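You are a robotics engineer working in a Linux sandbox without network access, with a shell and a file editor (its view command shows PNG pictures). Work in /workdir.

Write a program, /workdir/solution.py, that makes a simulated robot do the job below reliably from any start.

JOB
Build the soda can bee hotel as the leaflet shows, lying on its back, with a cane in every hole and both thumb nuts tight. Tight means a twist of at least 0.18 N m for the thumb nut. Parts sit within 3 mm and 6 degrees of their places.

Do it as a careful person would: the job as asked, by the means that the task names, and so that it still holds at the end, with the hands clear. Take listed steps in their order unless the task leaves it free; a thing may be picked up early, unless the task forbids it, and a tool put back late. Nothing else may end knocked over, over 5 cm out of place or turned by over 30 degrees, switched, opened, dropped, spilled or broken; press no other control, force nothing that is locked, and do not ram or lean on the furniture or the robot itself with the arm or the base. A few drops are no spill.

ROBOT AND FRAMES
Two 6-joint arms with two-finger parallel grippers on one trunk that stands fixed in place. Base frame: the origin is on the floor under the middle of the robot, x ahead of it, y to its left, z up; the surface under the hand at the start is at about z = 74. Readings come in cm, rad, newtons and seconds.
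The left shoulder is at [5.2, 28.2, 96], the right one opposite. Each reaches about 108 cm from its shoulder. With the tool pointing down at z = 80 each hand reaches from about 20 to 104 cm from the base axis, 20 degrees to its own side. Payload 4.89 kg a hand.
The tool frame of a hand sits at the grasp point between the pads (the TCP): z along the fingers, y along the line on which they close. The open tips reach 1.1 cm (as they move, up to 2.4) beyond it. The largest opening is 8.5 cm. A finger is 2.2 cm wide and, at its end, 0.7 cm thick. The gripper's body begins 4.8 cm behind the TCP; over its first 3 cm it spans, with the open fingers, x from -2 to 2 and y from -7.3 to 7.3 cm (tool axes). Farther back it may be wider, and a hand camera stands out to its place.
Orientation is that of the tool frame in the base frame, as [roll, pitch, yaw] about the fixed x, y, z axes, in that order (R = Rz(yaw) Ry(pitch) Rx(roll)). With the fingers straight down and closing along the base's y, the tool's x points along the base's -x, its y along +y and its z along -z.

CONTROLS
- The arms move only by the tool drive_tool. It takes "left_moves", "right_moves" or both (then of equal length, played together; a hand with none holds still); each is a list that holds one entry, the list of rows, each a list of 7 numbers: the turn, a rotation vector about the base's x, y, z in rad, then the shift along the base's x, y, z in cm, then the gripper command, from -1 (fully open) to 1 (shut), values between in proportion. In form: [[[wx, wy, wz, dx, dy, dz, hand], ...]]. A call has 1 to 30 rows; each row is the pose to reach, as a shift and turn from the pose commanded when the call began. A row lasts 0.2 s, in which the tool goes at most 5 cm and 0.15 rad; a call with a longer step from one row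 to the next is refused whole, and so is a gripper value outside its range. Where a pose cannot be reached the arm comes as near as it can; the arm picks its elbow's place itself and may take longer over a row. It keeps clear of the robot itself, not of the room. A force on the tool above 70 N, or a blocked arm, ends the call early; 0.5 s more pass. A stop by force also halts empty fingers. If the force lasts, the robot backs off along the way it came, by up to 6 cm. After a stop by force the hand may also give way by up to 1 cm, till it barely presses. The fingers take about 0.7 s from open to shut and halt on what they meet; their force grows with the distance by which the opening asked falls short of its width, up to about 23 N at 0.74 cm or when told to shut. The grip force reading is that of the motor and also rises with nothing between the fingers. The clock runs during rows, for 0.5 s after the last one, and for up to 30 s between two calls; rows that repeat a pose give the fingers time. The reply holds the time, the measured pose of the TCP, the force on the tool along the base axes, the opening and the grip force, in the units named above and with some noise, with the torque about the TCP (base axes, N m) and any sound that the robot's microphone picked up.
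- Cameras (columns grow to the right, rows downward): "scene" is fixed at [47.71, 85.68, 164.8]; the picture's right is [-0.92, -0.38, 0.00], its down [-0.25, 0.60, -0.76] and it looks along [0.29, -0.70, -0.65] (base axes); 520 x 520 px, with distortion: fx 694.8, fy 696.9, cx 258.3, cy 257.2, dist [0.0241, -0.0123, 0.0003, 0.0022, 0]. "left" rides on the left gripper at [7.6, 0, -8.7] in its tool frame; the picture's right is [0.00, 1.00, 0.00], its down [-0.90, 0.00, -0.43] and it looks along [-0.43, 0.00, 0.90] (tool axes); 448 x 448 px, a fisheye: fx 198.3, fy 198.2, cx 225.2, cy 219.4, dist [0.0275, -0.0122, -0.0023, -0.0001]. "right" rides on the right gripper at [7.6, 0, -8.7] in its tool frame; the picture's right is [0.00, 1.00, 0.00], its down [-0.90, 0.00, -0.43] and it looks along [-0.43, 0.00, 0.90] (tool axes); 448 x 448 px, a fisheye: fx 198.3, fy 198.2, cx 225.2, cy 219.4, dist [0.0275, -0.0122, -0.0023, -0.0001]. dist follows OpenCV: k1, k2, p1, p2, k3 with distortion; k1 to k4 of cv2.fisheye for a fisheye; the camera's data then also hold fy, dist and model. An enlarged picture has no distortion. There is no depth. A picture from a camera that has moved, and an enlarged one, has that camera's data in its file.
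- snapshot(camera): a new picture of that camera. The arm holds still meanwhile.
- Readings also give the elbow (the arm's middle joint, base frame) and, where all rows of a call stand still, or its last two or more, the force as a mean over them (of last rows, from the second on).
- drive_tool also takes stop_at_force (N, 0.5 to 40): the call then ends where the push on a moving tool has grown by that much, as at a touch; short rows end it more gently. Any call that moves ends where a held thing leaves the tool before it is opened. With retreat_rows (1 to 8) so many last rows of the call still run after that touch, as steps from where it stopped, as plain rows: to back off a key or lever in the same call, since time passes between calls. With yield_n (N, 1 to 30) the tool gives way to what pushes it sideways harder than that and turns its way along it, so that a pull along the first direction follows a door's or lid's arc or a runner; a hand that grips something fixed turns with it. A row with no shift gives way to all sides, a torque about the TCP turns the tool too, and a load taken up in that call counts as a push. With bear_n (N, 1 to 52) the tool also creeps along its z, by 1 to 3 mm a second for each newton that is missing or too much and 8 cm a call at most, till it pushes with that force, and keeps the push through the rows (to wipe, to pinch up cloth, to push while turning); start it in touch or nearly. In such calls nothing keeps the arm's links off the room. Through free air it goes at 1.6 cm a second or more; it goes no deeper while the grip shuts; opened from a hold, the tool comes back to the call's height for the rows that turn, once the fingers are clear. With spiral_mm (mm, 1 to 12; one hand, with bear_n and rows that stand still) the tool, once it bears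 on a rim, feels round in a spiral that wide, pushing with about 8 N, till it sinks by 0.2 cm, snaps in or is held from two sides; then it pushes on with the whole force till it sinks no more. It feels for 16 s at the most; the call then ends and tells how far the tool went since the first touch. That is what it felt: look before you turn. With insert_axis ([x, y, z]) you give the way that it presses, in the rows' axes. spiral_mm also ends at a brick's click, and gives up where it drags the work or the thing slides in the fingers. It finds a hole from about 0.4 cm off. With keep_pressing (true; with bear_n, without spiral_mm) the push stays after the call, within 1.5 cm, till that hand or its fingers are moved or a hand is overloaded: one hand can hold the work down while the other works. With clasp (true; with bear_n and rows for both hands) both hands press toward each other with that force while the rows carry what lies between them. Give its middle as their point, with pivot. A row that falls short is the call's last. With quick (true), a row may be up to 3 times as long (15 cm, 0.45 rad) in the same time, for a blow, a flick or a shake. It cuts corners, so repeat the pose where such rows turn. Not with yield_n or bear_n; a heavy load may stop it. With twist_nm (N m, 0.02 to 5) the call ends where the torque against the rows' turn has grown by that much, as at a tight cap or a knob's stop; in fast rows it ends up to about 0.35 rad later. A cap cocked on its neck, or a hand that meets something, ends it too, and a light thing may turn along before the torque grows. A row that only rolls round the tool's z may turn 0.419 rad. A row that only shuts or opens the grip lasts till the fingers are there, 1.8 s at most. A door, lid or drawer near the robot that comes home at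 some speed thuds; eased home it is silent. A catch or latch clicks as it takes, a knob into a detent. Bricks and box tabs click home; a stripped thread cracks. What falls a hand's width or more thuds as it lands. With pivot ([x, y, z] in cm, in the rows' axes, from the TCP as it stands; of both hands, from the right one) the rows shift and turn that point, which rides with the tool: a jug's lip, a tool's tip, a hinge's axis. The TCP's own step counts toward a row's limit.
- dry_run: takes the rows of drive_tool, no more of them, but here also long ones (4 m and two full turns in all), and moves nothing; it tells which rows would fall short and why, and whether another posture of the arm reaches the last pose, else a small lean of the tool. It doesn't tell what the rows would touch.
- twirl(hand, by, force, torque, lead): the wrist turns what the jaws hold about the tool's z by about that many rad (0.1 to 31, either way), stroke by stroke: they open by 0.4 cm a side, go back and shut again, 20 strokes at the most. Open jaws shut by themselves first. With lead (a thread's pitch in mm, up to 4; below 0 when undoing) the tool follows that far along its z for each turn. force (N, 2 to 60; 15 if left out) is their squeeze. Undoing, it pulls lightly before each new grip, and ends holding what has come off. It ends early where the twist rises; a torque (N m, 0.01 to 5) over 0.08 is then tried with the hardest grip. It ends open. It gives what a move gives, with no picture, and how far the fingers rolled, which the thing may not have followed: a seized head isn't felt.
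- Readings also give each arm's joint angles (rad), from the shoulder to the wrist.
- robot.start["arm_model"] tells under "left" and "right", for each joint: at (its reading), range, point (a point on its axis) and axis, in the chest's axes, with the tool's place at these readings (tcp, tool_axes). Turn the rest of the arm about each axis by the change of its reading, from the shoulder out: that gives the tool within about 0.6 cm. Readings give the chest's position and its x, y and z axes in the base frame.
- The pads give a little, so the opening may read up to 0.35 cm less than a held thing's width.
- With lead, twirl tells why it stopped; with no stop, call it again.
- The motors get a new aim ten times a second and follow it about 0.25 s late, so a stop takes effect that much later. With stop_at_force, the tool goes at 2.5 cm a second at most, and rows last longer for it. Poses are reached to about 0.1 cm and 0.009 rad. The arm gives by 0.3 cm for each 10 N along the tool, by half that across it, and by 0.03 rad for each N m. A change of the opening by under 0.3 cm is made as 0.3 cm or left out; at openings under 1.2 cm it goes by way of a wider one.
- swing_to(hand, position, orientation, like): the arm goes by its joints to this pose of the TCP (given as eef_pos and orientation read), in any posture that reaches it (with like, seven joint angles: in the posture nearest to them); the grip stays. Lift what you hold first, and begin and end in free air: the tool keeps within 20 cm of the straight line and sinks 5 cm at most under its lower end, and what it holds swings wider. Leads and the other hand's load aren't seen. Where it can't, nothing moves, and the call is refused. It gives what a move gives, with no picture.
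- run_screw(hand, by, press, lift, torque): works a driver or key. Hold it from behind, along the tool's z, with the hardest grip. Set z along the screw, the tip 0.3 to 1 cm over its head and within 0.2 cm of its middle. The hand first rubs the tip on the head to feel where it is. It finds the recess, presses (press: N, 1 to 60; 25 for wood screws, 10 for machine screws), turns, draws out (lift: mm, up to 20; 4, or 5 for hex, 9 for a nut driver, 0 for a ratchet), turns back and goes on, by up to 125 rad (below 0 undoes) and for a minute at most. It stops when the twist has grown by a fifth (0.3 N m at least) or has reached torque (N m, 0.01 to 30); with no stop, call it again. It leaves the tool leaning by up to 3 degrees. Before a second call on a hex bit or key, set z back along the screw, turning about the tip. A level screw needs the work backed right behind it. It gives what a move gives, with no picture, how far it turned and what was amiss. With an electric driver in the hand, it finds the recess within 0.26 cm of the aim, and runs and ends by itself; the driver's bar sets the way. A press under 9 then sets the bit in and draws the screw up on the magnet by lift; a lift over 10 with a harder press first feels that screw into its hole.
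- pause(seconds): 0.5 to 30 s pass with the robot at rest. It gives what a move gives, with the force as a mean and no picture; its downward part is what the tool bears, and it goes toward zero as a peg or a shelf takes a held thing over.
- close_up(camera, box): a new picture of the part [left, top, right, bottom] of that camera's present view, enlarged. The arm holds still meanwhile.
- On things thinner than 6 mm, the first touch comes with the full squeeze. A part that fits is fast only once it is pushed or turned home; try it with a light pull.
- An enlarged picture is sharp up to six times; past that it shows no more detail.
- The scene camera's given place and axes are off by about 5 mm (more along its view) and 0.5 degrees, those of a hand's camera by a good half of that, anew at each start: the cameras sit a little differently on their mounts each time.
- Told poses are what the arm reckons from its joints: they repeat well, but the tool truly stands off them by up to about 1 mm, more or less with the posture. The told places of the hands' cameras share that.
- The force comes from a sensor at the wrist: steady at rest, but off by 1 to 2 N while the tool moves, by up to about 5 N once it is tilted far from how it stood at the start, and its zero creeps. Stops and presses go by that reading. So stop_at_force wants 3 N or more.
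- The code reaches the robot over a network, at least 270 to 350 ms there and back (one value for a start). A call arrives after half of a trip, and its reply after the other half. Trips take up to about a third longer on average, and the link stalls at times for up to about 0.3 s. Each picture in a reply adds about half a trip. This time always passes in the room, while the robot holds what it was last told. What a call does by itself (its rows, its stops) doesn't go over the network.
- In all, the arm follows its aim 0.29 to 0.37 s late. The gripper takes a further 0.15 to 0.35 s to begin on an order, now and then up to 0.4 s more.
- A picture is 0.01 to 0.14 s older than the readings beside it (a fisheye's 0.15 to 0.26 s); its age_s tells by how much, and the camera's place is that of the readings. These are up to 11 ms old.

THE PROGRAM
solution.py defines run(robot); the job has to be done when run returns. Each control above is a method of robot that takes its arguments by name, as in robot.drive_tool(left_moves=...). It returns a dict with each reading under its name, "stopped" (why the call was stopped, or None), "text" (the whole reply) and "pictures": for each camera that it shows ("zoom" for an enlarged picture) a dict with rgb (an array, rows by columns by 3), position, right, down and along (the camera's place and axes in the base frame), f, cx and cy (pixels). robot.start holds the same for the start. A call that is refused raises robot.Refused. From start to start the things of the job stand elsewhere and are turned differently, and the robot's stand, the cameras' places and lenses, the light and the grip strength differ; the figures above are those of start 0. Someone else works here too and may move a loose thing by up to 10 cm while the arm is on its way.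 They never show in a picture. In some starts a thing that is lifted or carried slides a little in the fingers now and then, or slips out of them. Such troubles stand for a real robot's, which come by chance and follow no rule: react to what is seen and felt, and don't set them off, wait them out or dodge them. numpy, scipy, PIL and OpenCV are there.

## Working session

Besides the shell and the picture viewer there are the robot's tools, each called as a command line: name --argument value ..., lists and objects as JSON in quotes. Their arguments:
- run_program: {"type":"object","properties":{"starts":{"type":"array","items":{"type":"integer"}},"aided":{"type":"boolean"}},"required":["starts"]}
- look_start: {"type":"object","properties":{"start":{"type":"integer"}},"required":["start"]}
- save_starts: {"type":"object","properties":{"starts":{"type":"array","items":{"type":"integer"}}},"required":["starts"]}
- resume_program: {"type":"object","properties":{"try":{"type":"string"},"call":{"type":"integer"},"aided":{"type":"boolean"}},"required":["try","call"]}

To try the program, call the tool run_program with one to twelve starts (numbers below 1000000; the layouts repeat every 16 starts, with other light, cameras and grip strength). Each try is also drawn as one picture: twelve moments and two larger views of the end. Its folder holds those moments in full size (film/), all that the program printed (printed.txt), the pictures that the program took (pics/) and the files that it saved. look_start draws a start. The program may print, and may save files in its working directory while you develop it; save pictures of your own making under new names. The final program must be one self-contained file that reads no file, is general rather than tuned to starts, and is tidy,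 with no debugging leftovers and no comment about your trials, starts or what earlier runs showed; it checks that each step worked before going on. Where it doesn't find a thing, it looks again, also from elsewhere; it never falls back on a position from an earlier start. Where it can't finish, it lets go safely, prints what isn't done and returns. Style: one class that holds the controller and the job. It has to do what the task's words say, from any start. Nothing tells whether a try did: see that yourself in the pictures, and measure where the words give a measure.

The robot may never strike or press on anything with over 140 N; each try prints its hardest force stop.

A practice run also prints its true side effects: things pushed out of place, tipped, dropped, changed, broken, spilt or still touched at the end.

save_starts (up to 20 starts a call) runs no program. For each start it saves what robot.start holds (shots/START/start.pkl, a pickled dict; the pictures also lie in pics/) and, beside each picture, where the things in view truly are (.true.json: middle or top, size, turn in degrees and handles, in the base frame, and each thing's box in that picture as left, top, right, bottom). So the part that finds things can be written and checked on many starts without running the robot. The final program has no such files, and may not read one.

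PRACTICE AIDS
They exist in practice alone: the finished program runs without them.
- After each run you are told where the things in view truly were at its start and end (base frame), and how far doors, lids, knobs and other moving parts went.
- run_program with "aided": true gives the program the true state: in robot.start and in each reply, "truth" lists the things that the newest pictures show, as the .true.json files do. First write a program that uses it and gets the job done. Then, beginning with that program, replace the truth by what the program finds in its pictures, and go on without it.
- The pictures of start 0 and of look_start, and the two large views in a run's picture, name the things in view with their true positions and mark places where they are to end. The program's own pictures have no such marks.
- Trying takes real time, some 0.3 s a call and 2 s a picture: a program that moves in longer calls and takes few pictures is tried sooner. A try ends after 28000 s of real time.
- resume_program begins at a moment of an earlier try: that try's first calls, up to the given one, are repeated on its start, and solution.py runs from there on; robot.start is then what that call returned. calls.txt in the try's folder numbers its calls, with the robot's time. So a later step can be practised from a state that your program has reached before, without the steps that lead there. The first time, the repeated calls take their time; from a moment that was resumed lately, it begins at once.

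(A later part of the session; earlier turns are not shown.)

```bash
cd /workdir; grep -E "jaws|TROUBLE" runs/018_start3/log.txt | head -4 | cut -c1-150; echo; awk '/== cane/{c++} c>=1' runs/018_start10/log.txt | cut -c1-160
```

```text
 104.1 c45     jaws 5.6 l at[68.08 26.30 82.10] F[-0.3 -0.8 -0.7] Mz0.01 gap5.67 q6 0.04 f2.1
 104.1 c45     !! TROUBLE take the fingers missed the can sleeve
 105.7 c46    jaws 6.7 l at[68.08 26.30 82.10] F[-0.2 -0.5 -0.5] Mz0.00 gap6.68 q6 0.04 f0.0
 144.8 c67     jaws 5.6 l at[68.16 26.44 82.07] F[0.3 -0.6 1.1] Mz0.02 gap5.67 q6 0.04 f2.4

 167.4 c88   fit_part == cane
 167.4 c88    plan cane left cost 0.1 lean 0
 167.4 c88    take 
 176.7 c92     fit cane holder  0.75 d[-0.09 0.13 0.02] r[-0.0 0.0 0.3] err[0.06 -0.04 0.02] tilt0 p 90 91
 176.7 c92     fit cane  0.93 d[0.01 -0.01 -0.00] r[-0.1 0.0 0.0] err[0.06 -0.03 0.02] tilt0 p 90 91
 179.4 c95     fit cane holder  0.73 d[-0.01 -0.03 0.00] r[0.0 -0.0 -0.1] err[0.05 -0.07 0.00] tilt0 p 93 94
 179.4 c95     fit cane  0.92 d[-0.01 0.01 -0.00] r[0.1 0.1 -0.0] err[0.05 -0.05 0.00] tilt0 p 93 94
 183.2 c96     move l at[73.26 21.16 85.68] F[-0.5 -0.1 0.4] Mz0.03 gap2.64 q6 -0.50 off[0.00 0.01 -0.02] 0.3deg 
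 185.0 c97     jaws 0.1 l at[73.26 21.16 85.70] F[-0.2 0.0 0.9] Mz0.04 gap1.28 q6 -0.50 f34.8
 187.1 c99    fit cane held 0.87 d[-0.04 -0.06 0.02] r[-0.4 -0.0 -0.0] err[0.05 -0.09 -0.03] tilt0 p 98
 187.1 c99    fit cane held 0.84 d[-0.07 -0.03 0.11] r[-0.5 -0.2 -0.0] err[0.01 -0.06 0.06] tilt0 p 98
 187.1 c99    set_in 
 191.5 c102    fit cane held 0.90 d[-0.03 -0.05 0.01] r[-0.4 -0.1 -0.0] err[0.02 -0.06 0.01] tilt0 p 100 101
 191.5 c102    fit cane held 0.89 d[-0.06 -0.03 0.09] r[-0.4 -0.3 -0.0] err[-0.01 -0.05 0.09] tilt0 p 100 101
 191.5 c102    fit back board  0.95 d[0.01 -0.03 0.04] r[-0.0 0.0 0.1] err[0.08 -0.08 0.01] tilt0 p 100 101
 191.5 c102    fit face plate  0.91 d[0.00 0.01 -0.00] r[0.0 0.0 -0.0] err[0.02 -0.11 0.01] tilt0 p 100 101
 194.8 c103    move l at[76.19 0.53 97.62] F[0.1 0.2 0.5] Mz0.04 gap1.28 q6 -0.11 off[-0.01 -0.02 0.03] 0.0deg 
 194.8 c105    fit cane held 0.93 d[-0.03 -0.06 0.02] r[-0.3 -0.1 -0.0] err[-0.01 -0.12 0.04] tilt0 p 103 104
 194.8 c105    fit cane held 0.90 d[-0.07 -0.04 0.10] r[-0.4 -0.3 -0.0] err[-0.04 -0.10 0.12] tilt0 p 103 104
 194.8 c105    fit back board  0.94 d[-0.01 -0.01 0.03] r[-0.0 0.0 0.0] err[0.08 -0.09 0.00] tilt0 p 103 104
 194.8 c105    fit face plate  0.91 d[0.01 -0.00 -0.00] r[0.0 -0.0 -0.0] err[0.02 -0.12 -0.01] tilt0 p 103 104
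 201.7 c106    move l at[76.21 0.56 95.25] F[-0.2 0.0 0.6] Mz0.01 gap1.28 q6 -0.11 off[0.01 0.01 -0.02] 0.1deg 
 207.6 c107    move l at[76.26 0.53 88.65] F[-0.3 -0.1 0.5] Mz0.05 gap1.28 q6 -0.11 off[0.02 0.01 0.03] 0.0deg 
 207.6 c108    fit cane held 0.98 d[0.05 -0.09 0.02] r[-0.6 -0.9 -0.0] err[0.04 -0.15 0.07] tilt0 p 107
 207.6 c108    fit cane held 0.88 d[0.49 -0.31 -0.19] r[-2.0 -3.8 -0.0] err[0.48 -0.37 -0.14] tilt0 p 107
 209.7 c109   jaws 2.3 l at[76.27 0.53 88.66] F[-0.2 -0.1 0.6] Mz0.04 gap2.36 q6 -0.11 f0.1
 211.9 c112   fit back board  0.93 d[-0.01 0.01 0.02] r[-0.0 0.0 -0.1] err[0.07 -0.08 -0.01] tilt0 p 110 111
 211.9 c112   fit cane  1.00 d[0.07 0.02 0.32] r[-0.1 0.3 -0.0] err[0.09 -0.09 -0.10] tilt0 p 110 111
 211.9 c112   misfit cane 0.91
 211.9 c112  fit_part == cane
 211.9 c112   plan cane left cost 0.4 lean 23
 211.9 c112   take 
 215.7 c115    fit cane holder  0.75 d[-0.03 -0.01 0.07] r[-0.0 -0.0 -0.2] err[0.03 -0.08 0.07] tilt0 p 113 114
 215.7 c115    fit cane  0.88 d[0.02 -0.02 -0.03] r[-0.0 0.0 -0.0] err[0.04 -0.04 0.04] tilt0 p 113 114
 218.4 c118    fit cane holder  0.80 d[-0.01 0.01 0.06] r[-0.0 -0.0 0.0] err[0.01 -0.07 0.06] tilt0 p 116 117
 218.4 c118    fit cane  0.87 d[0.02 -0.02 -0.03] r[-0.0 0.0 -0.0] err[0.04 -0.04 0.00] tilt0 p 116 117
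 222.1 c119    move l at[74.13 18.41 85.98] F[-0.9 -0.5 -0.3] Mz0.11 gap2.64 q6 -0.50 off[-0.01 0.02 0.03] 0.3deg 
 223.6 c120    jaws 0.1 l at[74.13 18.40 85.98] F[-0.9 -0.6 -0.1] Mz0.11 gap1.28 q6 -0.50 f34.8
 225.8 c122   fit cane held 0.91 d[-0.02 -0.04 0.02] r[-0.1 -0.1 -0.0] err[0.00 -0.07 0.00] tilt0 p 121
 225.8 c122   fit cane held 0.91 d[-0.04 -0.02 0.05] r[-0.2 -0.3 -0.0] err[-0.02 -0.05 0.03] tilt0 p 121
 225.8 c122   set_in 
 230.3 c125    fit cane held 0.93 d[0.04 -0.04 -0.01] r[-0.1 -0.0 -0.0] err[0.12 -0.07 -0.03] tilt0 p 123 124
 230.3 c125    fit cane held 0.94 d[0.12 -0.04 -0.07] r[-0.1 0.4 -0.0] err[0.20 -0.07 -0.10] tilt0 p 123 124
 230.3 c125    fit back board  0.98 d[0.08 -0.04 0.04] r[-0.0 -0.0 -0.1] err[0.15 -0.13 0.01] tilt0 p 123 124
 230.3 c125    fit face plate  0.95 d[0.01 0.01 -0.00] r[-0.0 -0.0 0.0] err[0.12 -0.15 -0.00] tilt0 p 123 124
 233.6 c126    move l at[73.86 0.37 97.86] F[-1.4 -0.5 -0.4] Mz0.04 gap1.28 q6 0.45 off[0.05 -0.01 -0.01] 0.0deg 
 233.6 c128    fit cane held 0.93 d[0.04 -0.05 -0.02] r[-0.0 -0.0 -0.0] err[0.06 -0.05 -0.04] tilt0 p 126 127
 233.6 c128    fit cane held 0.93 d[0.15 -0.05 -0.11] r[-0.1 0.5 -0.0] err[0.17 -0.05 -0.13] tilt0 p 126 127
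 233.6 c128    fit back board  0.96 d[-0.02 0.02 0.03] r[-0.0 -0.0 0.0] err[0.12 -0.10 -0.00] tilt0 p 126 127
 233.6 c128    fit face plate  0.96 d[0.01 -0.00 -0.00] r[-0.0 0.0 -0.0] err[0.10 -0.13 -0.02] tilt0 p 126 127
 236.6 c131    fit cane held 0.93 d[0.04 -0.05 -0.02] r[-0.0 -0.0 -0.0] err[0.10 -0.11 -0.01] tilt0 p 129 130
 236.6 c131    fit cane held 0.91 d[0.14 -0.05 -0.10] r[-0.0 0.5 -0.0] err[0.20 -0.11 -0.10] tilt0 p 129 130
 236.6 c131    fit back board  0.97 d[0.01 -0.01 0.04] r[-0.0 -0.0 0.0] err[0.14 -0.12 0.01] tilt0 p 129 130
 236.6 c131    fit face plate  0.96 d[0.02 -0.00 -0.00] r[-0.0 -0.0 -0.0] err[0.13 -0.15 -0.01] tilt0 p 129 130
 242.9 c132    move l at[73.81 0.40 95.63] F[-1.4 -0.2 -0.4] Mz0.02 gap1.28 q6 0.45 off[-0.02 0.01 0.05] 0.0deg 
 248.9 c133    move l at[73.82 0.40 88.90] F[-1.4 -0.7 -0.3] Mz0.06 gap1.28 q6 0.45 off[-0.01 0.01 -0.03] 0.0deg 
 248.9 c134    fit cane held 0.85 d[0.06 -0.05 -0.00] r[0.0 -0.8 0.0] err[0.14 -0.11 0.02] tilt1 p 133
 248.9 c134    fit cane held 0.83 d[0.15 -0.05 -0.02] r[0.0 -1.3 -0.0] err[0.23 -0.11 0.00] tilt1 p 133
 251.0 c135   jaws 2.3 l at[73.82 0.40 88.92] F[-1.3 -0.6 -0.1] Mz0.07 gap2.36 q6 0.45 f0.1
 253.2 c138   fit back board  0.84 d[-0.01 0.03 -0.00] r[-0.0 -0.0 -0.0] err[0.13 -0.09 -0.03] tilt0 p 136 137
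 253.2 c138   fit cane  1.00 d[0.03 -0.03 0.37] r[0.1 0.3 -0.0] err[0.15 -0.03 -0.09] tilt0 p 136 137
 253.2 c138   misfit cane 1.05
 253.2 c138   !! TROUBLE fit_part the cane is not in its seat
```

```bash
cd /workdir && awk '/== roof/{c++} c>=1' runs/018_start1/log.txt | cut -c1-160
```

```text
 200.6 c102  fit_part == roof board
 200.6 c102   plan roof board right cost 1.2 lean 11
 200.6 c102   take 
 207.2 c105    fit roof rack  0.93 d[0.19 -0.06 -0.08] r[0.0 -0.0 0.1] err[-0.06 0.01 -0.08] tilt0 p 103 104
 207.2 c105    fit roof board  0.99 d[-0.02 0.05 0.03] r[0.3 0.1 -0.0] err[-0.05 0.04 -0.06] tilt0 p 103 104
 210.0 c108    fit roof rack  0.94 d[0.01 0.03 -0.08] r[0.0 0.0 -0.0] err[-0.05 0.04 -0.08] tilt0 p 106 107
 210.0 c108    fit roof board  0.99 d[-0.00 0.04 0.03] r[0.2 -0.0 0.0] err[-0.04 0.11 -0.04] tilt0 p 106 107
 214.2 c109    move r at[92.36 -24.74 85.63] F[0.4 0.6 0.4] Mz-0.03 gap2.64 q6 1.44 off[-0.02 0.04 0.08] 0.3deg 
 216.1 c110    jaws 0.0 r at[92.36 -24.75 85.63] F[0.1 0.1 0.6] Mz-0.01 gap0.80 q6 1.44 f36.9
 218.3 c112   fit roof board held 0.90 d[-0.00 0.01 -0.02] r[-0.1 -0.2 0.1] err[-0.00 0.10 0.02] tilt0 p 111
 218.3 c112   fit roof board held 0.90 d[-0.06 0.25 0.13] r[0.6 -0.0 0.0] err[-0.06 0.34 0.16] tilt0 p 111
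 218.3 c112   set_in 
 222.9 c115    fit roof board held 0.94 d[-0.02 0.01 -0.02] r[-0.2 -0.4 0.0] err[-0.11 0.14 -0.03] tilt1 p 113 114
 222.9 c115    fit roof board held 0.94 d[-0.01 -0.01 -0.03] r[0.0 -0.2 0.0] err[-0.09 0.12 -0.04] tilt1 p 113 114
 222.9 c115    fit back board  0.92 d[-0.04 -0.02 -0.00] r[-0.0 0.0 0.3] err[-0.07 0.05 -0.03] tilt0 p 113 114
 225.7 c118    fit roof board held 0.92 d[-0.01 -0.00 -0.00] r[-0.0 -0.2 0.0] err[-0.07 0.12 0.02] tilt1 p 116 117
 225.7 c118    fit roof board held 0.92 d[-0.03 0.02 -0.03] r[-0.3 -0.6 0.0] err[-0.09 0.14 -0.01] tilt1 p 116 117
 225.7 c118    fit back board  0.91 d[0.02 0.00 0.00] r[-0.0 0.0 0.0] err[-0.05 0.05 -0.03] tilt0 p 116 117
 232.6 c119    move r at[81.68 -2.47 88.46] F[-0.1 0.7 0.1] Mz0.00 gap0.80 q6 1.08 off[-0.03 0.03 0.00] 0.2deg 
 232.6 c121    fit roof board held 0.88 d[-0.02 0.01 0.02] r[-0.1 -0.2 -0.0] err[-0.15 0.05 0.01] tilt1 p 119 120
 232.6 c121    fit roof board held 0.84 d[-0.11 0.09 0.31] r[-0.6 -0.8 -0.1] err[-0.25 0.13 0.30] tilt1 p 119 120
 232.6 c121    fit back board  0.91 d[0.02 -0.02 -0.02] r[-0.0 -0.0 -0.1] err[-0.03 0.03 -0.05] tilt0 p 119 120
 235.9 c124    fit roof board held 0.88 d[-0.02 0.01 0.03] r[-0.1 -0.2 -0.1] err[-0.06 0.13 -0.02] tilt1 p 122 123
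 235.9 c124    fit roof board held 0.86 d[-0.11 0.09 0.37] r[-0.4 -0.6 -0.1] err[-0.15 0.21 0.32] tilt1 p 122 123
 235.9 c124    fit back board  0.91 d[-0.00 -0.00 -0.03] r[-0.0 -0.0 0.0] err[-0.03 0.03 -0.06] tilt0 p 122 123
 239.6 c125    move r at[82.05 -2.73 87.89] F[0.0 0.2 0.1] Mz0.00 gap0.80 q6 1.08 off[-0.03 0.04 0.70] 0.1deg stopped in row 8 (right hand): the force on the to
 239.6 c126    fit roof board held 0.85 d[-0.02 -0.01 -0.03] r[-0.1 -0.1 -0.2] err[-0.08 0.08 -0.00] tilt1 p 125
 239.6 c126    fit roof board held 0.87 d[-0.16 0.12 0.07] r[0.2 -0.0 -0.2] err[-0.22 0.22 0.10] tilt1 p 125
 241.9 c129    fit roof board held 0.91 d[-0.01 0.00 -0.01] r[-0.1 -0.1 -0.1] err[-0.10 0.11 -0.05] tilt1 p 127 128
 241.9 c129    fit roof board held 0.87 d[-0.12 0.10 0.35] r[-0.7 -0.9 -0.1] err[-0.21 0.21 0.31] tilt1 p 127 128
 241.9 c129    fit back board  0.89 d[-0.02 -0.01 -0.01] r[-0.0 -0.0 0.0] err[-0.05 0.02 -0.04] tilt0 p 127 128
 245.1 c132    fit roof board held 0.88 d[-0.02 0.00 0.02] r[-0.0 -0.2 -0.1] err[-0.08 0.05 0.03] tilt1 p 130 131
 245.1 c132    fit roof board held 0.87 d[-0.12 0.08 0.31] r[-0.6 -0.9 -0.2] err[-0.18 0.13 0.32] tilt1 p 130 131
 245.1 c132    fit back board  0.91 d[0.00 0.00 -0.03] r[-0.0 0.0 -0.0] err[-0.04 0.03 -0.06] tilt0 p 130 131
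 253.9 c136    move r at[82.13 -2.77 87.99] F[0.0 0.3 0.3] Mz-0.03 gap0.80 q6 1.08 off[0.02 -0.04 0.79] 0.2deg stopped in row 7 (right hand): the force on the t
 253.9 c137    fit roof board held 0.86 d[-0.01 -0.01 -0.03] r[-0.1 -0.0 -0.2] err[-0.08 0.02 -0.00] tilt1 p 136
 253.9 c137    fit roof board held 0.89 d[-0.21 0.18 0.14] r[0.9 0.7 -0.2] err[-0.28 0.21 0.17] tilt1 p 136
 256.4 c140    fit roof board held 0.91 d[-0.01 -0.00 -0.01] r[-0.1 -0.1 -0.1] err[-0.12 0.11 -0.02] tilt1 p 138 139
 256.4 c140    fit roof board held 0.85 d[-0.09 0.08 0.30] r[-0.4 -0.6 0.0] err[-0.20 0.18 0.29] tilt1 p 138 139
 256.4 c140    fit back board  0.90 d[0.01 -0.00 -0.02] r[-0.0 -0.0 0.1] err[-0.03 0.02 -0.05] tilt0 p 138 139
 259.5 c143    fit roof board held 0.88 d[-0.02 0.01 0.02] r[-0.1 -0.2 -0.0] err[-0.16 0.12 -0.04] tilt1 p 141 142
 259.5 c143    fit roof board held 0.86 d[-0.09 0.08 0.30] r[-0.4 -0.6 -0.0] err[-0.23 0.19 0.24] tilt1 p 141 142
 259.5 c143    fit back board  0.89 d[0.01 0.01 -0.03] r[-0.0 -0.0 -0.1] err[-0.02 0.04 -0.06] tilt0 p 141 142
 268.5 c147    move r at[82.02 -2.73 87.83] F[-0.3 0.5 -0.2] Mz-0.02 gap0.80 q6 1.08 off[-0.01 0.04 0.62] 0.1deg stopped in row 7 (right hand): the force on the
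 268.5 c148    fit roof board held 0.86 d[-0.11 0.08 0.04] r[0.5 0.3 -0.2] err[-0.19 0.17 0.01] tilt1 p 147
 268.5 c148    fit roof board held 0.85 d[-0.12 0.09 0.06] r[0.5 0.3 -0.2] err[-0.20 0.18 0.03] tilt1 p 147
 270.9 c151    fit roof board held 0.89 d[-0.01 0.01 0.02] r[-0.0 -0.3 -0.0] err[-0.07 0.14 -0.05] tilt0 p 149 150
 270.9 c151    fit roof board held 0.84 d[-0.08 0.08 0.33] r[-0.3 -0.7 0.0] err[-0.14 0.21 0.25] tilt0 p 149 150
 270.9 c151    fit back board  0.88 d[-0.00 -0.00 -0.02] r[-0.0 0.0 -0.1] err[-0.02 0.03 -0.05] tilt0 p 149 150
 274.1 c154    fit roof board held 0.88 d[-0.01 -0.00 -0.01] r[0.0 -0.2 -0.1] err[-0.02 0.10 -0.07] tilt1 p 152 153
 274.1 c154    fit roof board held 0.88 d[-0.13 0.09 0.38] r[-0.7 -0.9 -0.2] err[-0.14 0.19 0.32] tilt1 p 152 153
 274.1 c154    fit back board  0.88 d[0.05 -0.03 -0.04] r[-0.0 -0.0 -0.1] err[-0.07 0.00 -0.07] tilt0 p 152 153
 283.1 c158    move r at[82.11 -2.86 87.92] F[-0.1 0.4 0.3] Mz0.01 gap0.80 q6 1.08 off[-0.05 0.04 0.69] 0.0deg stopped in row 7 (right hand): the force on the t
 283.1 c159    fit roof board held 0.89 d[-0.02 0.00 0.01] r[-0.1 -0.2 -0.1] err[-0.10 0.09 -0.03] tilt0 p 158
 283.1 c159    fit roof board held 0.82 d[-0.05 0.04 0.15] r[-0.2 -0.4 -0.1] err[-0.14 0.12 0.11] tilt0 p 158
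 285.4 c162    fit roof board held 0.88 d[-0.01 -0.00 -0.01] r[-0.1 -0.1 -0.1] err[-0.10 0.13 -0.09] tilt0 p 160 161
 285.4 c162    fit roof board held 0.84 d[-0.11 0.09 0.30] r[-0.7 -0.9 -0.1] err[-0.20 0.22 0.22] tilt0 p 160 161
 285.4 c162    fit back board  0.90 d[-0.03 -0.04 -0.02] r[-0.0 -0.0 0.0] err[-0.10 -0.03 -0.05] tilt0 p 160 161
 288.6 c165    fit roof board held 0.89 d[-0.02 0.01 0.03] r[-0.1 -0.2 -0.1] err[-0.14 0.11 -0.01] tilt0 p 163 164
 288.6 c165    fit roof board held 0.87 d[-0.09 0.07 0.31] r[-0.4 -0.6 -0.0] err[-0.21 0.18 0.27] tilt0 p 163 164
 288.6 c165    fit back board  0.91 d[0.01 0.01 -0.03] r[-0.0 -0.0 -0.1] err[-0.09 -0.02 -0.06] tilt0 p 163 164
 293.4 c166    move r at[82.09 -2.83 87.29] F[0.1 1.0 -0.1] Mz-0.02 gap0.80 q6 1.08 off[-0.00 0.02 0.10] 0.0deg 
 295.5 c167    move r at[82.08 -2.83 86.67] F[-0.1 0.4 0.5] Mz0.00 gap0.80 q6 1.08 off[-0.02 0.02 0.28] 0.1deg stopped in row 6 (right hand): the force on the t
 295.5 c168    fit roof board held 0.89 d[-0.06 0.05 0.01] r[0.2 0.1 -0.1] err[-0.19 0.17 0.02] tilt0 p 167
 295.5 c168    fit roof board held 0.88 d[-0.14 0.12 0.09] r[0.5 0.4 -0.1] err[-0.27 0.25 0.10] tilt0 p 167
 297.7 c169   jaws 1.8 r at[82.08 -2.83 86.67] F[-0.3 0.3 0.3] Mz0.00 gap1.80 q6 1.08 f0.0
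 299.8 c172   fit back board  0.94 d[0.01 0.01 -0.01] r[-0.0 0.0 0.1] err[-0.09 -0.01 -0.04] tilt0 p 170 171
 299.8 c172   fit roof board  0.97 d[-0.06 0.04 0.05] r[0.5 0.4 0.0] err[-0.16 0.11 0.03] tilt0 p 170 171
 299.8 c172   misfit roof board 0.16
 299.8 c172  fit_part == roof board
 299.8 c172   plan roof board right cost 0.3 lean 6
 299.8 c172   take 
 304.1 c175    fit roof rack  0.98 d[0.01 0.01 -0.04] r[0.0 -0.0 -0.1] err[-0.05 0.05 -0.04] tilt0 p 173 174
 304.1 c175    fit roof board  0.97 d[-0.01 0.04 0.01] r[0.5 0.1 -0.0] err[-0.09 0.02 -0.04] tilt0 p 173 174
 307.0 c178    fit roof rack  0.99 d[-0.01 0.01 -0.05] r[0.0 0.0 0.0] err[-0.06 0.06 -0.05] tilt0 p 176 177
 307.0 c178    fit roof board  0.99 d[0.00 0.01 0.01] r[0.1 0.0 0.0] err[-0.10 0.04 -0.04] tilt0 p 176 177
 311.4 c179    move r at[87.56 -26.10 85.46] F[0.3 0.1 0.4] Mz-0.01 gap2.60 q6 1.40 off[-0.01 0.04 -0.01] 0.2deg 
 313.1 c180    jaws 0.0 r at[87.54 -26.10 85.50] F[-0.3 0.0 0.1] Mz0.01 gap0.80 q6 1.39 f36.7
 315.3 c182   fit roof board held 0.88 d[-0.01 0.04 0.00] r[0.1 -0.2 -0.1] err[-0.01 0.18 -0.03] tilt0 p 181
 315.3 c182   fit roof board held 0.87 d[-0.02 0.11 0.06] r[0.5 -0.1 -0.1] err[-0.02 0.25 0.02] tilt0 p 181
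 315.3 c182   set_in 
 321.9 c185    fit roof board held 0.91 d[-0.01 -0.02 0.00] r[0.0 0.2 -0.0] err[-0.11 0.09 -0.05] tilt1 p 183 184
 321.9 c185    fit roof board held 0.91 d[-0.04 -0.06 0.01] r[0.5 -0.2 -0.0] err[-0.14 0.05 -0.05] tilt1 p 183 184
 321.9 c185    fit back board  0.88 d[-0.04 0.01 0.01] r[0.0 0.0 -0.1] err[-0.12 -0.00 -0.02] tilt0 p 183 184
 324.6 c188    fit roof board held 0.92 d[0.00 -0.01 -0.01] r[0.0 0.1 -0.0] err[-0.09 0.02 -0.04] tilt1 p 186 187
 324.6 c188    fit roof board held 0.95 d[-0.03 -0.05 -0.01] r[0.5 -0.3 0.0] err[-0.12 -0.01 -0.03] tilt1 p 186 187
 324.6 c188    fit back board  0.87 d[0.01 -0.04 0.00] r[0.0 0.0 0.0] err[-0.11 -0.04 -0.03] tilt0 p 186 187
 331.5 c189    move r at[82.49 -12.48 88.36] F[-0.1 -0.2 -0.7] Mz0.03 gap0.80 q6 -0.66 off[0.07 -0.08 0.02] 0.1deg 
 331.5 c191    fit roof board held 0.91 d[-0.03 -0.05 0.01] r[0.4 -0.3 -0.1] err[-0.04 0.03 -0.06] tilt1 p 189 190
 331.5 c191    fit roof board held 0.91 d[-0.03 -0.06 0.02] r[0.4 -0.3 -0.1] err[-0.05 0.03 -0.05] tilt1 p 189 190
 331.5 c191    fit back board  0.87 d[0.01 0.03 -0.02] r[0.0 0.0 0.1] err[-0.10 -0.01 -0.05] tilt0 p 189 190
 334.9 c194    fit roof board held 0.93 d[-0.03 -0.05 0.01] r[0.4 -0.3 -0.1] err[-0.11 -0.00 -0.05] tilt0 p 192 193
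 334.9 c194    fit roof board held 0.91 d[-0.07 -0.09 0.20] r[0.6 -0.5 -0.1] err[-0.15 -0.04 0.14] tilt0 p 192 193
 334.9 c194    fit back board  0.83 d[0.00 0.03 -0.03] r[0.0 0.0 0.1] err[-0.09 0.02 -0.06] tilt0 p 192 193
 344.3 c198    move r at[82.86 -11.96 87.75] F[0.1 0.6 -0.9] Mz-0.02 gap0.80 q6 -0.65 off[-0.01 -0.01 0.66] 0.1deg stopped in row 8 (right hand): the force on t
 344.3 c199    fit roof board held 0.91 d[-0.07 -0.09 0.05] r[-0.1 0.1 -0.1] err[-0.08 -0.03 0.06] tilt0 p 198
 344.3 c199    fit roof board held 0.92 d[-0.09 -0.12 0.07] r[0.1 -0.0 -0.1] err[-0.11 -0.05 0.09] tilt0 p 198
 346.7 c202    fit roof board held 0.93 d[-0.04 -0.06 0.01] r[0.4 -0.3 -0.1] err[-0.12 -0.03 -0.08] tilt0 p 200 201
 346.7 c202    fit roof board held 0.90 d[-0.08 -0.10 0.24] r[0.6 -0.5 -0.1] err[-0.16 -0.07 0.16] tilt0 p 200 201
 346.7 c202    fit back board  0.84 d[-0.00 0.01 -0.02] r[0.0 0.0 0.0] err[-0.10 0.03 -0.05] tilt0 p 200 201
 350.6 c203    move r at[82.88 -11.90 87.82] F[-0.1 -0.1 -0.5] Mz0.01 gap0.80 q6 -0.65 off[-0.02 -0.01 0.73] 0.0deg stopped in row 8 (right hand): the force on 
 350.6 c204    fit roof board held 0.91 d[-0.02 -0.04 0.00] r[0.3 -0.2 -0.1] err[-0.12 -0.01 -0.02] tilt0 p 203
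 350.6 c204    fit roof board held 0.88 d[-0.08 -0.10 0.25] r[0.6 -0.5 -0.0] err[-0.18 -0.07 0.23] tilt0 p 203
 353.0 c207    fit roof board held 0.93 d[-0.04 -0.06 0.01] r[0.4 -0.3 -0.1] err[-0.11 -0.01 -0.04] tilt0 p 205 206
 353.0 c207    fit roof board held 0.92 d[-0.04 -0.06 0.02] r[0.4 -0.3 -0.1] err[-0.11 -0.01 -0.02] tilt0 p 205 206
 353.0 c207    fit back board  0.88 d[0.00 -0.00 -0.03] r[0.0 0.0 -0.0] err[-0.09 0.03 -0.06] tilt0 p 205 206
 356.2 c210    fit roof board held 0.94 d[-0.04 -0.06 0.01] r[0.4 -0.3 -0.1] err[-0.07 0.03 -0.10] tilt0 p 208 209
 356.2 c210    fit roof board held 0.94 d[-0.04 -0.06 0.02] r[0.4 -0.3 -0.1] err[-0.07 0.03 -0.08] tilt0 p 208 209
 356.2 c210    fit back board  0.83 d[0.03 -0.03 -0.03] r[0.0 0.0 -0.0] err[-0.06 -0.00 -0.06] tilt0 p 208 209
 366.3 c214    move r at[82.87 -11.95 87.07] F[-0.3 -0.4 -0.2] Mz0.03 gap0.80 q6 -0.65 off[0.02 0.03 -0.01] 0.1deg 
 368.5 c215    move r at[82.88 -11.98 86.48] F[-0.1 0.0 3.2] Mz0.02 gap0.80 q6 -0.65 off[0.04 -0.00 0.20] 0.1deg 
 368.5 c216    fit roof board held 0.89 d[-0.01 -0.02 0.07] r[0.6 -0.4 -0.0] err[-0.01 0.03 0.01] tilt0 p 215
 368.5 c216    fit roof board held 0.87 d[-0.09 -0.12 0.09] r[-0.1 0.2 -0.1] err[-0.09 -0.06 0.03] tilt0 p 215
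 370.7 c217   jaws 1.8 r at[82.78 -11.94 86.27] F[0.0 0.4 -0.1] Mz0.01 gap1.80 q6 -0.65 f0.1
 372.9 c220   fit back board  0.85 d[-0.04 0.01 -0.01] r[0.0 0.0 -0.3] err[-0.10 0.01 -0.04] tilt0 p 218 219
 372.9 c220   fit roof board  0.98 d[-0.05 0.01 0.01] r[-0.2 0.5 0.2] err[-0.13 -0.00 -0.01] tilt0 p 218 219
 372.9 c220   misfit roof board 0.11
```

```bash
cd /workdir && awk '/screw/{c++} c>=1' runs/018_start9/log.txt | grep -E "roll|tighten|jaws|fit thumb nut  |misfit|fit back" | cut -c1-150
```

```text
 267.7 c125    jaws 3.9 r at[70.69 -7.58 88.25] F[-0.2 0.3 -1.3] Mz0.00 gap3.97 q6 -2.69 f0.0
 269.3 c126    roll 0.11 r at[70.68 -7.58 89.12] F[-0.1 0.3 -2.1] Mz0.01 gap3.97 q6 -2.81 
 269.3 c128    fit back board  0.98 d[-0.02 -0.02 0.01] r[0.0 0.0 -0.2] err[0.01 0.16 -0.02] tilt0 p 126 127
 269.3 c128    fit thumb nut  0.90 d[-0.02 0.01 -0.00] r[-0.4 -1.8 0.0] err[-0.05 0.18 -0.09] tilt0 p 126 127
 273.6 c130    jaws 1.5 r at[70.65 -7.50 88.37] F[-0.3 -0.4 -0.3] Mz0.00 gap2.57 q6 -2.80 f26.3
 284.0 c131    roll -5.00 r at[70.69 -7.52 88.07] F[-2.7 -0.9 10.2] Mz0.04 gap2.60 q6 2.20 
 284.0 c131    tighten push 9.1 torque 0.04 slid False
 289.8 c133    roll 5.00 r at[70.69 -7.49 88.96] F[-0.1 1.1 -1.2] Mz0.01 gap3.91 q6 -2.80 
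 289.8 c135    fit back board  0.95 d[0.02 0.07 -0.00] r[-0.0 0.0 -0.2] err[-0.07 0.12 -0.03] tilt0 p 133 134
 289.8 c135    fit thumb nut  0.90 d[-0.01 0.00 -0.06] r[-0.7 -1.9 -0.0] err[-0.04 0.15 -0.06] tilt0 p 133 134
 294.1 c137    jaws 1.5 r at[70.70 -7.50 88.39] F[0.0 0.0 -0.3] Mz0.03 gap2.76 q6 -2.80 f26.7
 299.3 c138    roll -5.00 r at[70.68 -7.48 88.04] F[0.9 1.1 -0.2] Mz-0.11 gap2.60 q6 0.26 stopped in row 18 (right hand): the torq
 300.7 c139    roll -0.15 r at[70.69 -7.48 87.99] F[-2.0 -1.2 12.1] Mz0.23 gap2.60 q6 0.40 
 302.1 c140    roll -0.07 r at[70.68 -7.50 87.99] F[-2.2 -0.3 8.7] Mz0.29 gap2.60 q6 0.46 
 303.5 c141    roll -0.07 r at[70.70 -7.48 87.90] F[-1.2 -0.6 9.7] Mz0.32 gap2.64 q6 0.53 
 304.9 c142    roll -0.07 r at[70.72 -7.49 87.83] F[-1.5 -0.7 6.5] Mz0.32 gap2.73 q6 0.61 
 306.2 c143    roll -0.07 r at[70.72 -7.49 87.76] F[0.6 1.4 7.4] Mz0.27 gap2.73 q6 0.68 
 307.6 c144    roll -0.07 r at[70.71 -7.48 87.65] F[0.7 -0.2 7.0] Mz0.21 gap2.76 q6 0.75 
 307.6 c144    tighten push 9.1 torque 0.29 slid False
 312.6 c146    roll 3.56 r at[70.66 -7.49 88.47] F[0.4 0.2 -1.2] Mz0.01 gap3.88 q6 -2.80 
 312.6 c148    fit back board  0.96 d[-0.01 0.01 0.02] r[-0.0 0.0 -0.1] err[-0.08 0.13 -0.01] tilt0 p 146 147
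 312.6 c148    fit thumb nut  0.89 d[0.00 0.00 -0.05] r[-0.1 0.6 -0.0] err[-0.05 0.16 0.00] tilt0 p 146 147
 316.9 c150    jaws 1.5 r at[70.63 -7.41 88.47] F[0.6 -0.1 -1.0] Mz-0.03 gap2.73 q6 -2.79 f27.1
 318.3 c151    roll -0.15 r at[70.68 -7.43 88.24] F[0.8 0.0 10.6] Mz0.11 gap2.60 q6 -2.65 
 319.6 c152    roll -0.07 r at[70.66 -7.41 88.08] F[1.7 0.2 9.5] Mz0.32 gap2.64 q6 -2.59 
 319.6 c152    tighten push 10.9 torque 0.35 slid False
 323.6 c156   fit back board  0.98 d[-0.01 0.02 0.01] r[-0.0 0.0 0.0] err[-0.09 0.05 -0.02] tilt0 p 154 155
 323.6 c156   fit thumb nut  0.86 d[0.01 0.01 0.02] r[0.1 0.9 -0.0] err[-0.06 0.09 0.03] tilt0 p 154 155
 323.6 c156   misfit thumb nut 0.15
 330.7 c158    fit thumb nut  0.88 d[0.06 -0.08 0.02] r[0.0 -0.0 0.0] err[-0.00 0.10 0.02] tilt0 p 157
 333.5 c160    fit thumb nut  0.83 d[-0.03 0.01 0.00] r[0.0 0.0 0.0] err[-0.04 0.11 0.00] tilt0 p 159
 338.3 c162    jaws 1.5 r at[80.73 -32.80 76.93] F[-0.6 0.7 -0.5] Mz0.02 gap2.76 q6 -0.06 f26.3
 345.6 c167    fit back board  0.85 d[0.04 0.02 0.01] r[-0.0 0.0 -0.1] err[-0.05 0.07 -0.02] tilt0 p 165 166
 348.7 c170    fit back board  0.86 d[0.00 -0.01 0.01] r[-0.0 0.0 -0.0] err[-0.05 0.06 -0.02] tilt0 p 168 169
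 351.8 c173    fit back board  0.87 d[-0.04 0.00 0.01] r[-0.0 0.0 0.0] err[-0.09 0.07 -0.02] tilt0 p 171 172
 409.8 c184    jaws 3.9 r at[79.17 -3.31 88.24] F[0.2 0.8 -1.8] Mz0.00 gap3.91 q6 -2.69 f0.2
 411.3 c185    roll 0.10 r at[79.15 -3.30 89.04] F[0.0 0.6 -1.1] Mz-0.02 gap3.91 q6 -2.79 
 411.3 c187    fit back board  0.78 d[0.01 -0.02 0.04] r[0.0 0.0 0.3] err[0.02 0.05 0.01] tilt0 p 185 186
 411.3 c187    fit thumb nut  0.91 d[-0.02 -0.01 0.00] r[-0.9 -2.1 -0.0] err[-0.05 0.13 -0.06] tilt0 p 185 186
 415.8 c189    jaws 1.5 r at[79.27 -3.29 88.46] F[0.6 -0.2 -1.0] Mz0.01 gap2.60 q6 -2.79 f27.2
 422.4 c190    roll -4.99 r at[79.26 -3.21 88.22] F[-1.9 1.4 8.2] Mz0.03 gap2.60 q6 2.20 
 422.4 c190    tighten push 8.8 torque 0.02 slid False
 428.2 c192    roll 5.00 r at[79.27 -3.25 89.03] F[-0.2 1.2 -0.2] Mz-0.02 gap3.91 q6 -2.80 
 428.2 c194    fit back board  0.74 d[0.01 0.06 0.00] r[-0.0 0.0 -0.1] err[-0.07 0.11 -0.03] tilt0 p 192 193
 428.2 c194    fit thumb nut  0.86 d[-0.02 -0.01 -0.08] r[-0.0 -2.1 -0.0] err[-0.04 0.09 -0.08] tilt0 p 192 193
 432.5 c196    jaws 1.5 r at[79.26 -3.26 88.45] F[-0.4 0.8 0.1] Mz0.01 gap2.76 q6 -2.80 f26.9
 439.2 c197    roll -5.00 r at[79.24 -3.22 88.03] F[0.2 1.7 0.5] Mz-0.10 gap2.60 q6 0.62 stopped in row 18 (right hand): the torq
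 440.6 c198    roll -0.15 r at[79.25 -3.21 88.00] F[-2.3 -0.1 11.4] Mz0.19 gap2.60 q6 0.76 
 441.9 c199    roll -0.07 r at[79.25 -3.22 87.99] F[-1.4 -0.5 8.3] Mz0.29 gap2.60 q6 0.83 
 443.3 c200    roll -0.07 r at[79.25 -3.22 87.98] F[-1.5 -0.4 9.5] Mz0.30 gap2.60 q6 0.90 
 444.7 c201    roll -0.07 r at[79.24 -3.24 87.93] F[-1.5 0.1 7.7] Mz0.29 gap2.67 q6 0.96 
 446.1 c202    roll -0.07 r at[79.27 -3.24 87.83] F[-1.3 0.5 7.4] Mz0.25 gap2.73 q6 1.03 
 446.1 c202    tighten push 8.8 torque 0.29 slid False
 451.2 c204    roll 3.85 r at[79.32 -3.22 88.67] F[0.4 0.6 -1.0] Mz-0.01 gap3.91 q6 -2.80 
 451.2 c206    fit back board  0.80 d[0.01 0.06 -0.02] r[-0.0 0.0 -0.2] err[-0.06 0.17 -0.05] tilt0 p 204 205
 451.2 c206    fit thumb nut  0.90 d[-0.00 -0.00 -0.05] r[-1.3 -1.6 0.0] err[-0.11 0.13 -0.04] tilt0 p 204 205
 455.4 c208    jaws 1.5 r at[79.26 -3.17 88.33] F[0.1 0.3 -0.5] Mz0.00 gap2.76 q6 -2.80 f26.1
 456.8 c209    roll -0.15 r at[79.32 -3.16 88.15] F[-1.7 -0.5 12.0] Mz0.01 gap2.79 q6 -2.65 
 458.2 c210    roll -0.15 r at[79.26 -3.15 87.94] F[-2.2 -0.5 7.4] Mz-0.01 gap2.76 q6 -2.50 
 459.5 c211    roll -0.15 r at[79.28 -3.16 87.74] F[0.6 0.7 7.1] Mz-0.15 gap2.64 q6 -2.34 
 461.2 c212    roll -0.15 r at[79.30 -3.18 87.60] F[-1.2 -0.1 7.2] Mz0.24 gap2.64 q6 -2.21 
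 462.6 c213    roll -0.07 r at[79.31 -3.19 87.47] F[0.5 0.3 7.9] Mz0.32 gap2.67 q6 -2.14 
 462.6 c213    tighten push 10.5 torque 0.24 slid True
 466.2 c215    roll 0.67 r at[79.27 -3.21 88.18] F[0.4 1.2 -0.8] Mz-0.02 gap3.88 q6 -2.80 
 466.2 c217    fit back board  0.78 d[0.00 0.03 -0.02] r[-0.0 -0.0 -0.1] err[-0.05 0.10 -0.05] tilt0 p 215 216
 466.2 c217    fit thumb nut  0.93 d[0.01 0.03 0.02] r[-0.9 -1.9 -0.0] err[-0.10 0.08 -0.03] tilt0 p 215 216
 470.8 c219    jaws 1.5 r at[79.24 -3.12 88.41] F[0.3 0.4 -2.0] Mz0.00 gap2.76 q6 -2.80 f27.2
 472.1 c220    roll -0.15 r at[79.25 -3.11 88.29] F[-2.5 -0.3 9.9] Mz0.08 gap2.79 q6 -2.65 
 473.6 c221    roll -0.15 r at[79.28 -3.12 88.17] F[-0.5 0.3 4.3] Mz0.05 gap2.76 q6 -2.50 
 475.0 c222    roll -0.15 r at[79.29 -3.14 88.05] F[-1.1 0.4 5.4] Mz-0.06 gap2.67 q6 -2.35 
 476.4 c223    roll -0.15 r at[79.29 -3.14 87.95] F[-0.8 -0.1 7.5] Mz0.37 gap2.60 q6 -2.21 
 476.4 c223    tighten push 7.4 torque 0.37 slid False
 480.3 c227   fit back board  0.87 d[0.02 -0.01 -0.00] r[-0.0 0.0 0.1] err[-0.03 0.09 -0.03] tilt0 p 225 226
 480.3 c227   fit thumb nut  0.81 d[0.02 0.06 -0.04] r[1.3 -0.1 -0.0] err[-0.07 0.12 -0.05] tilt0 p 225 226
 480.3 c227   misfit thumb nut 0.22
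```

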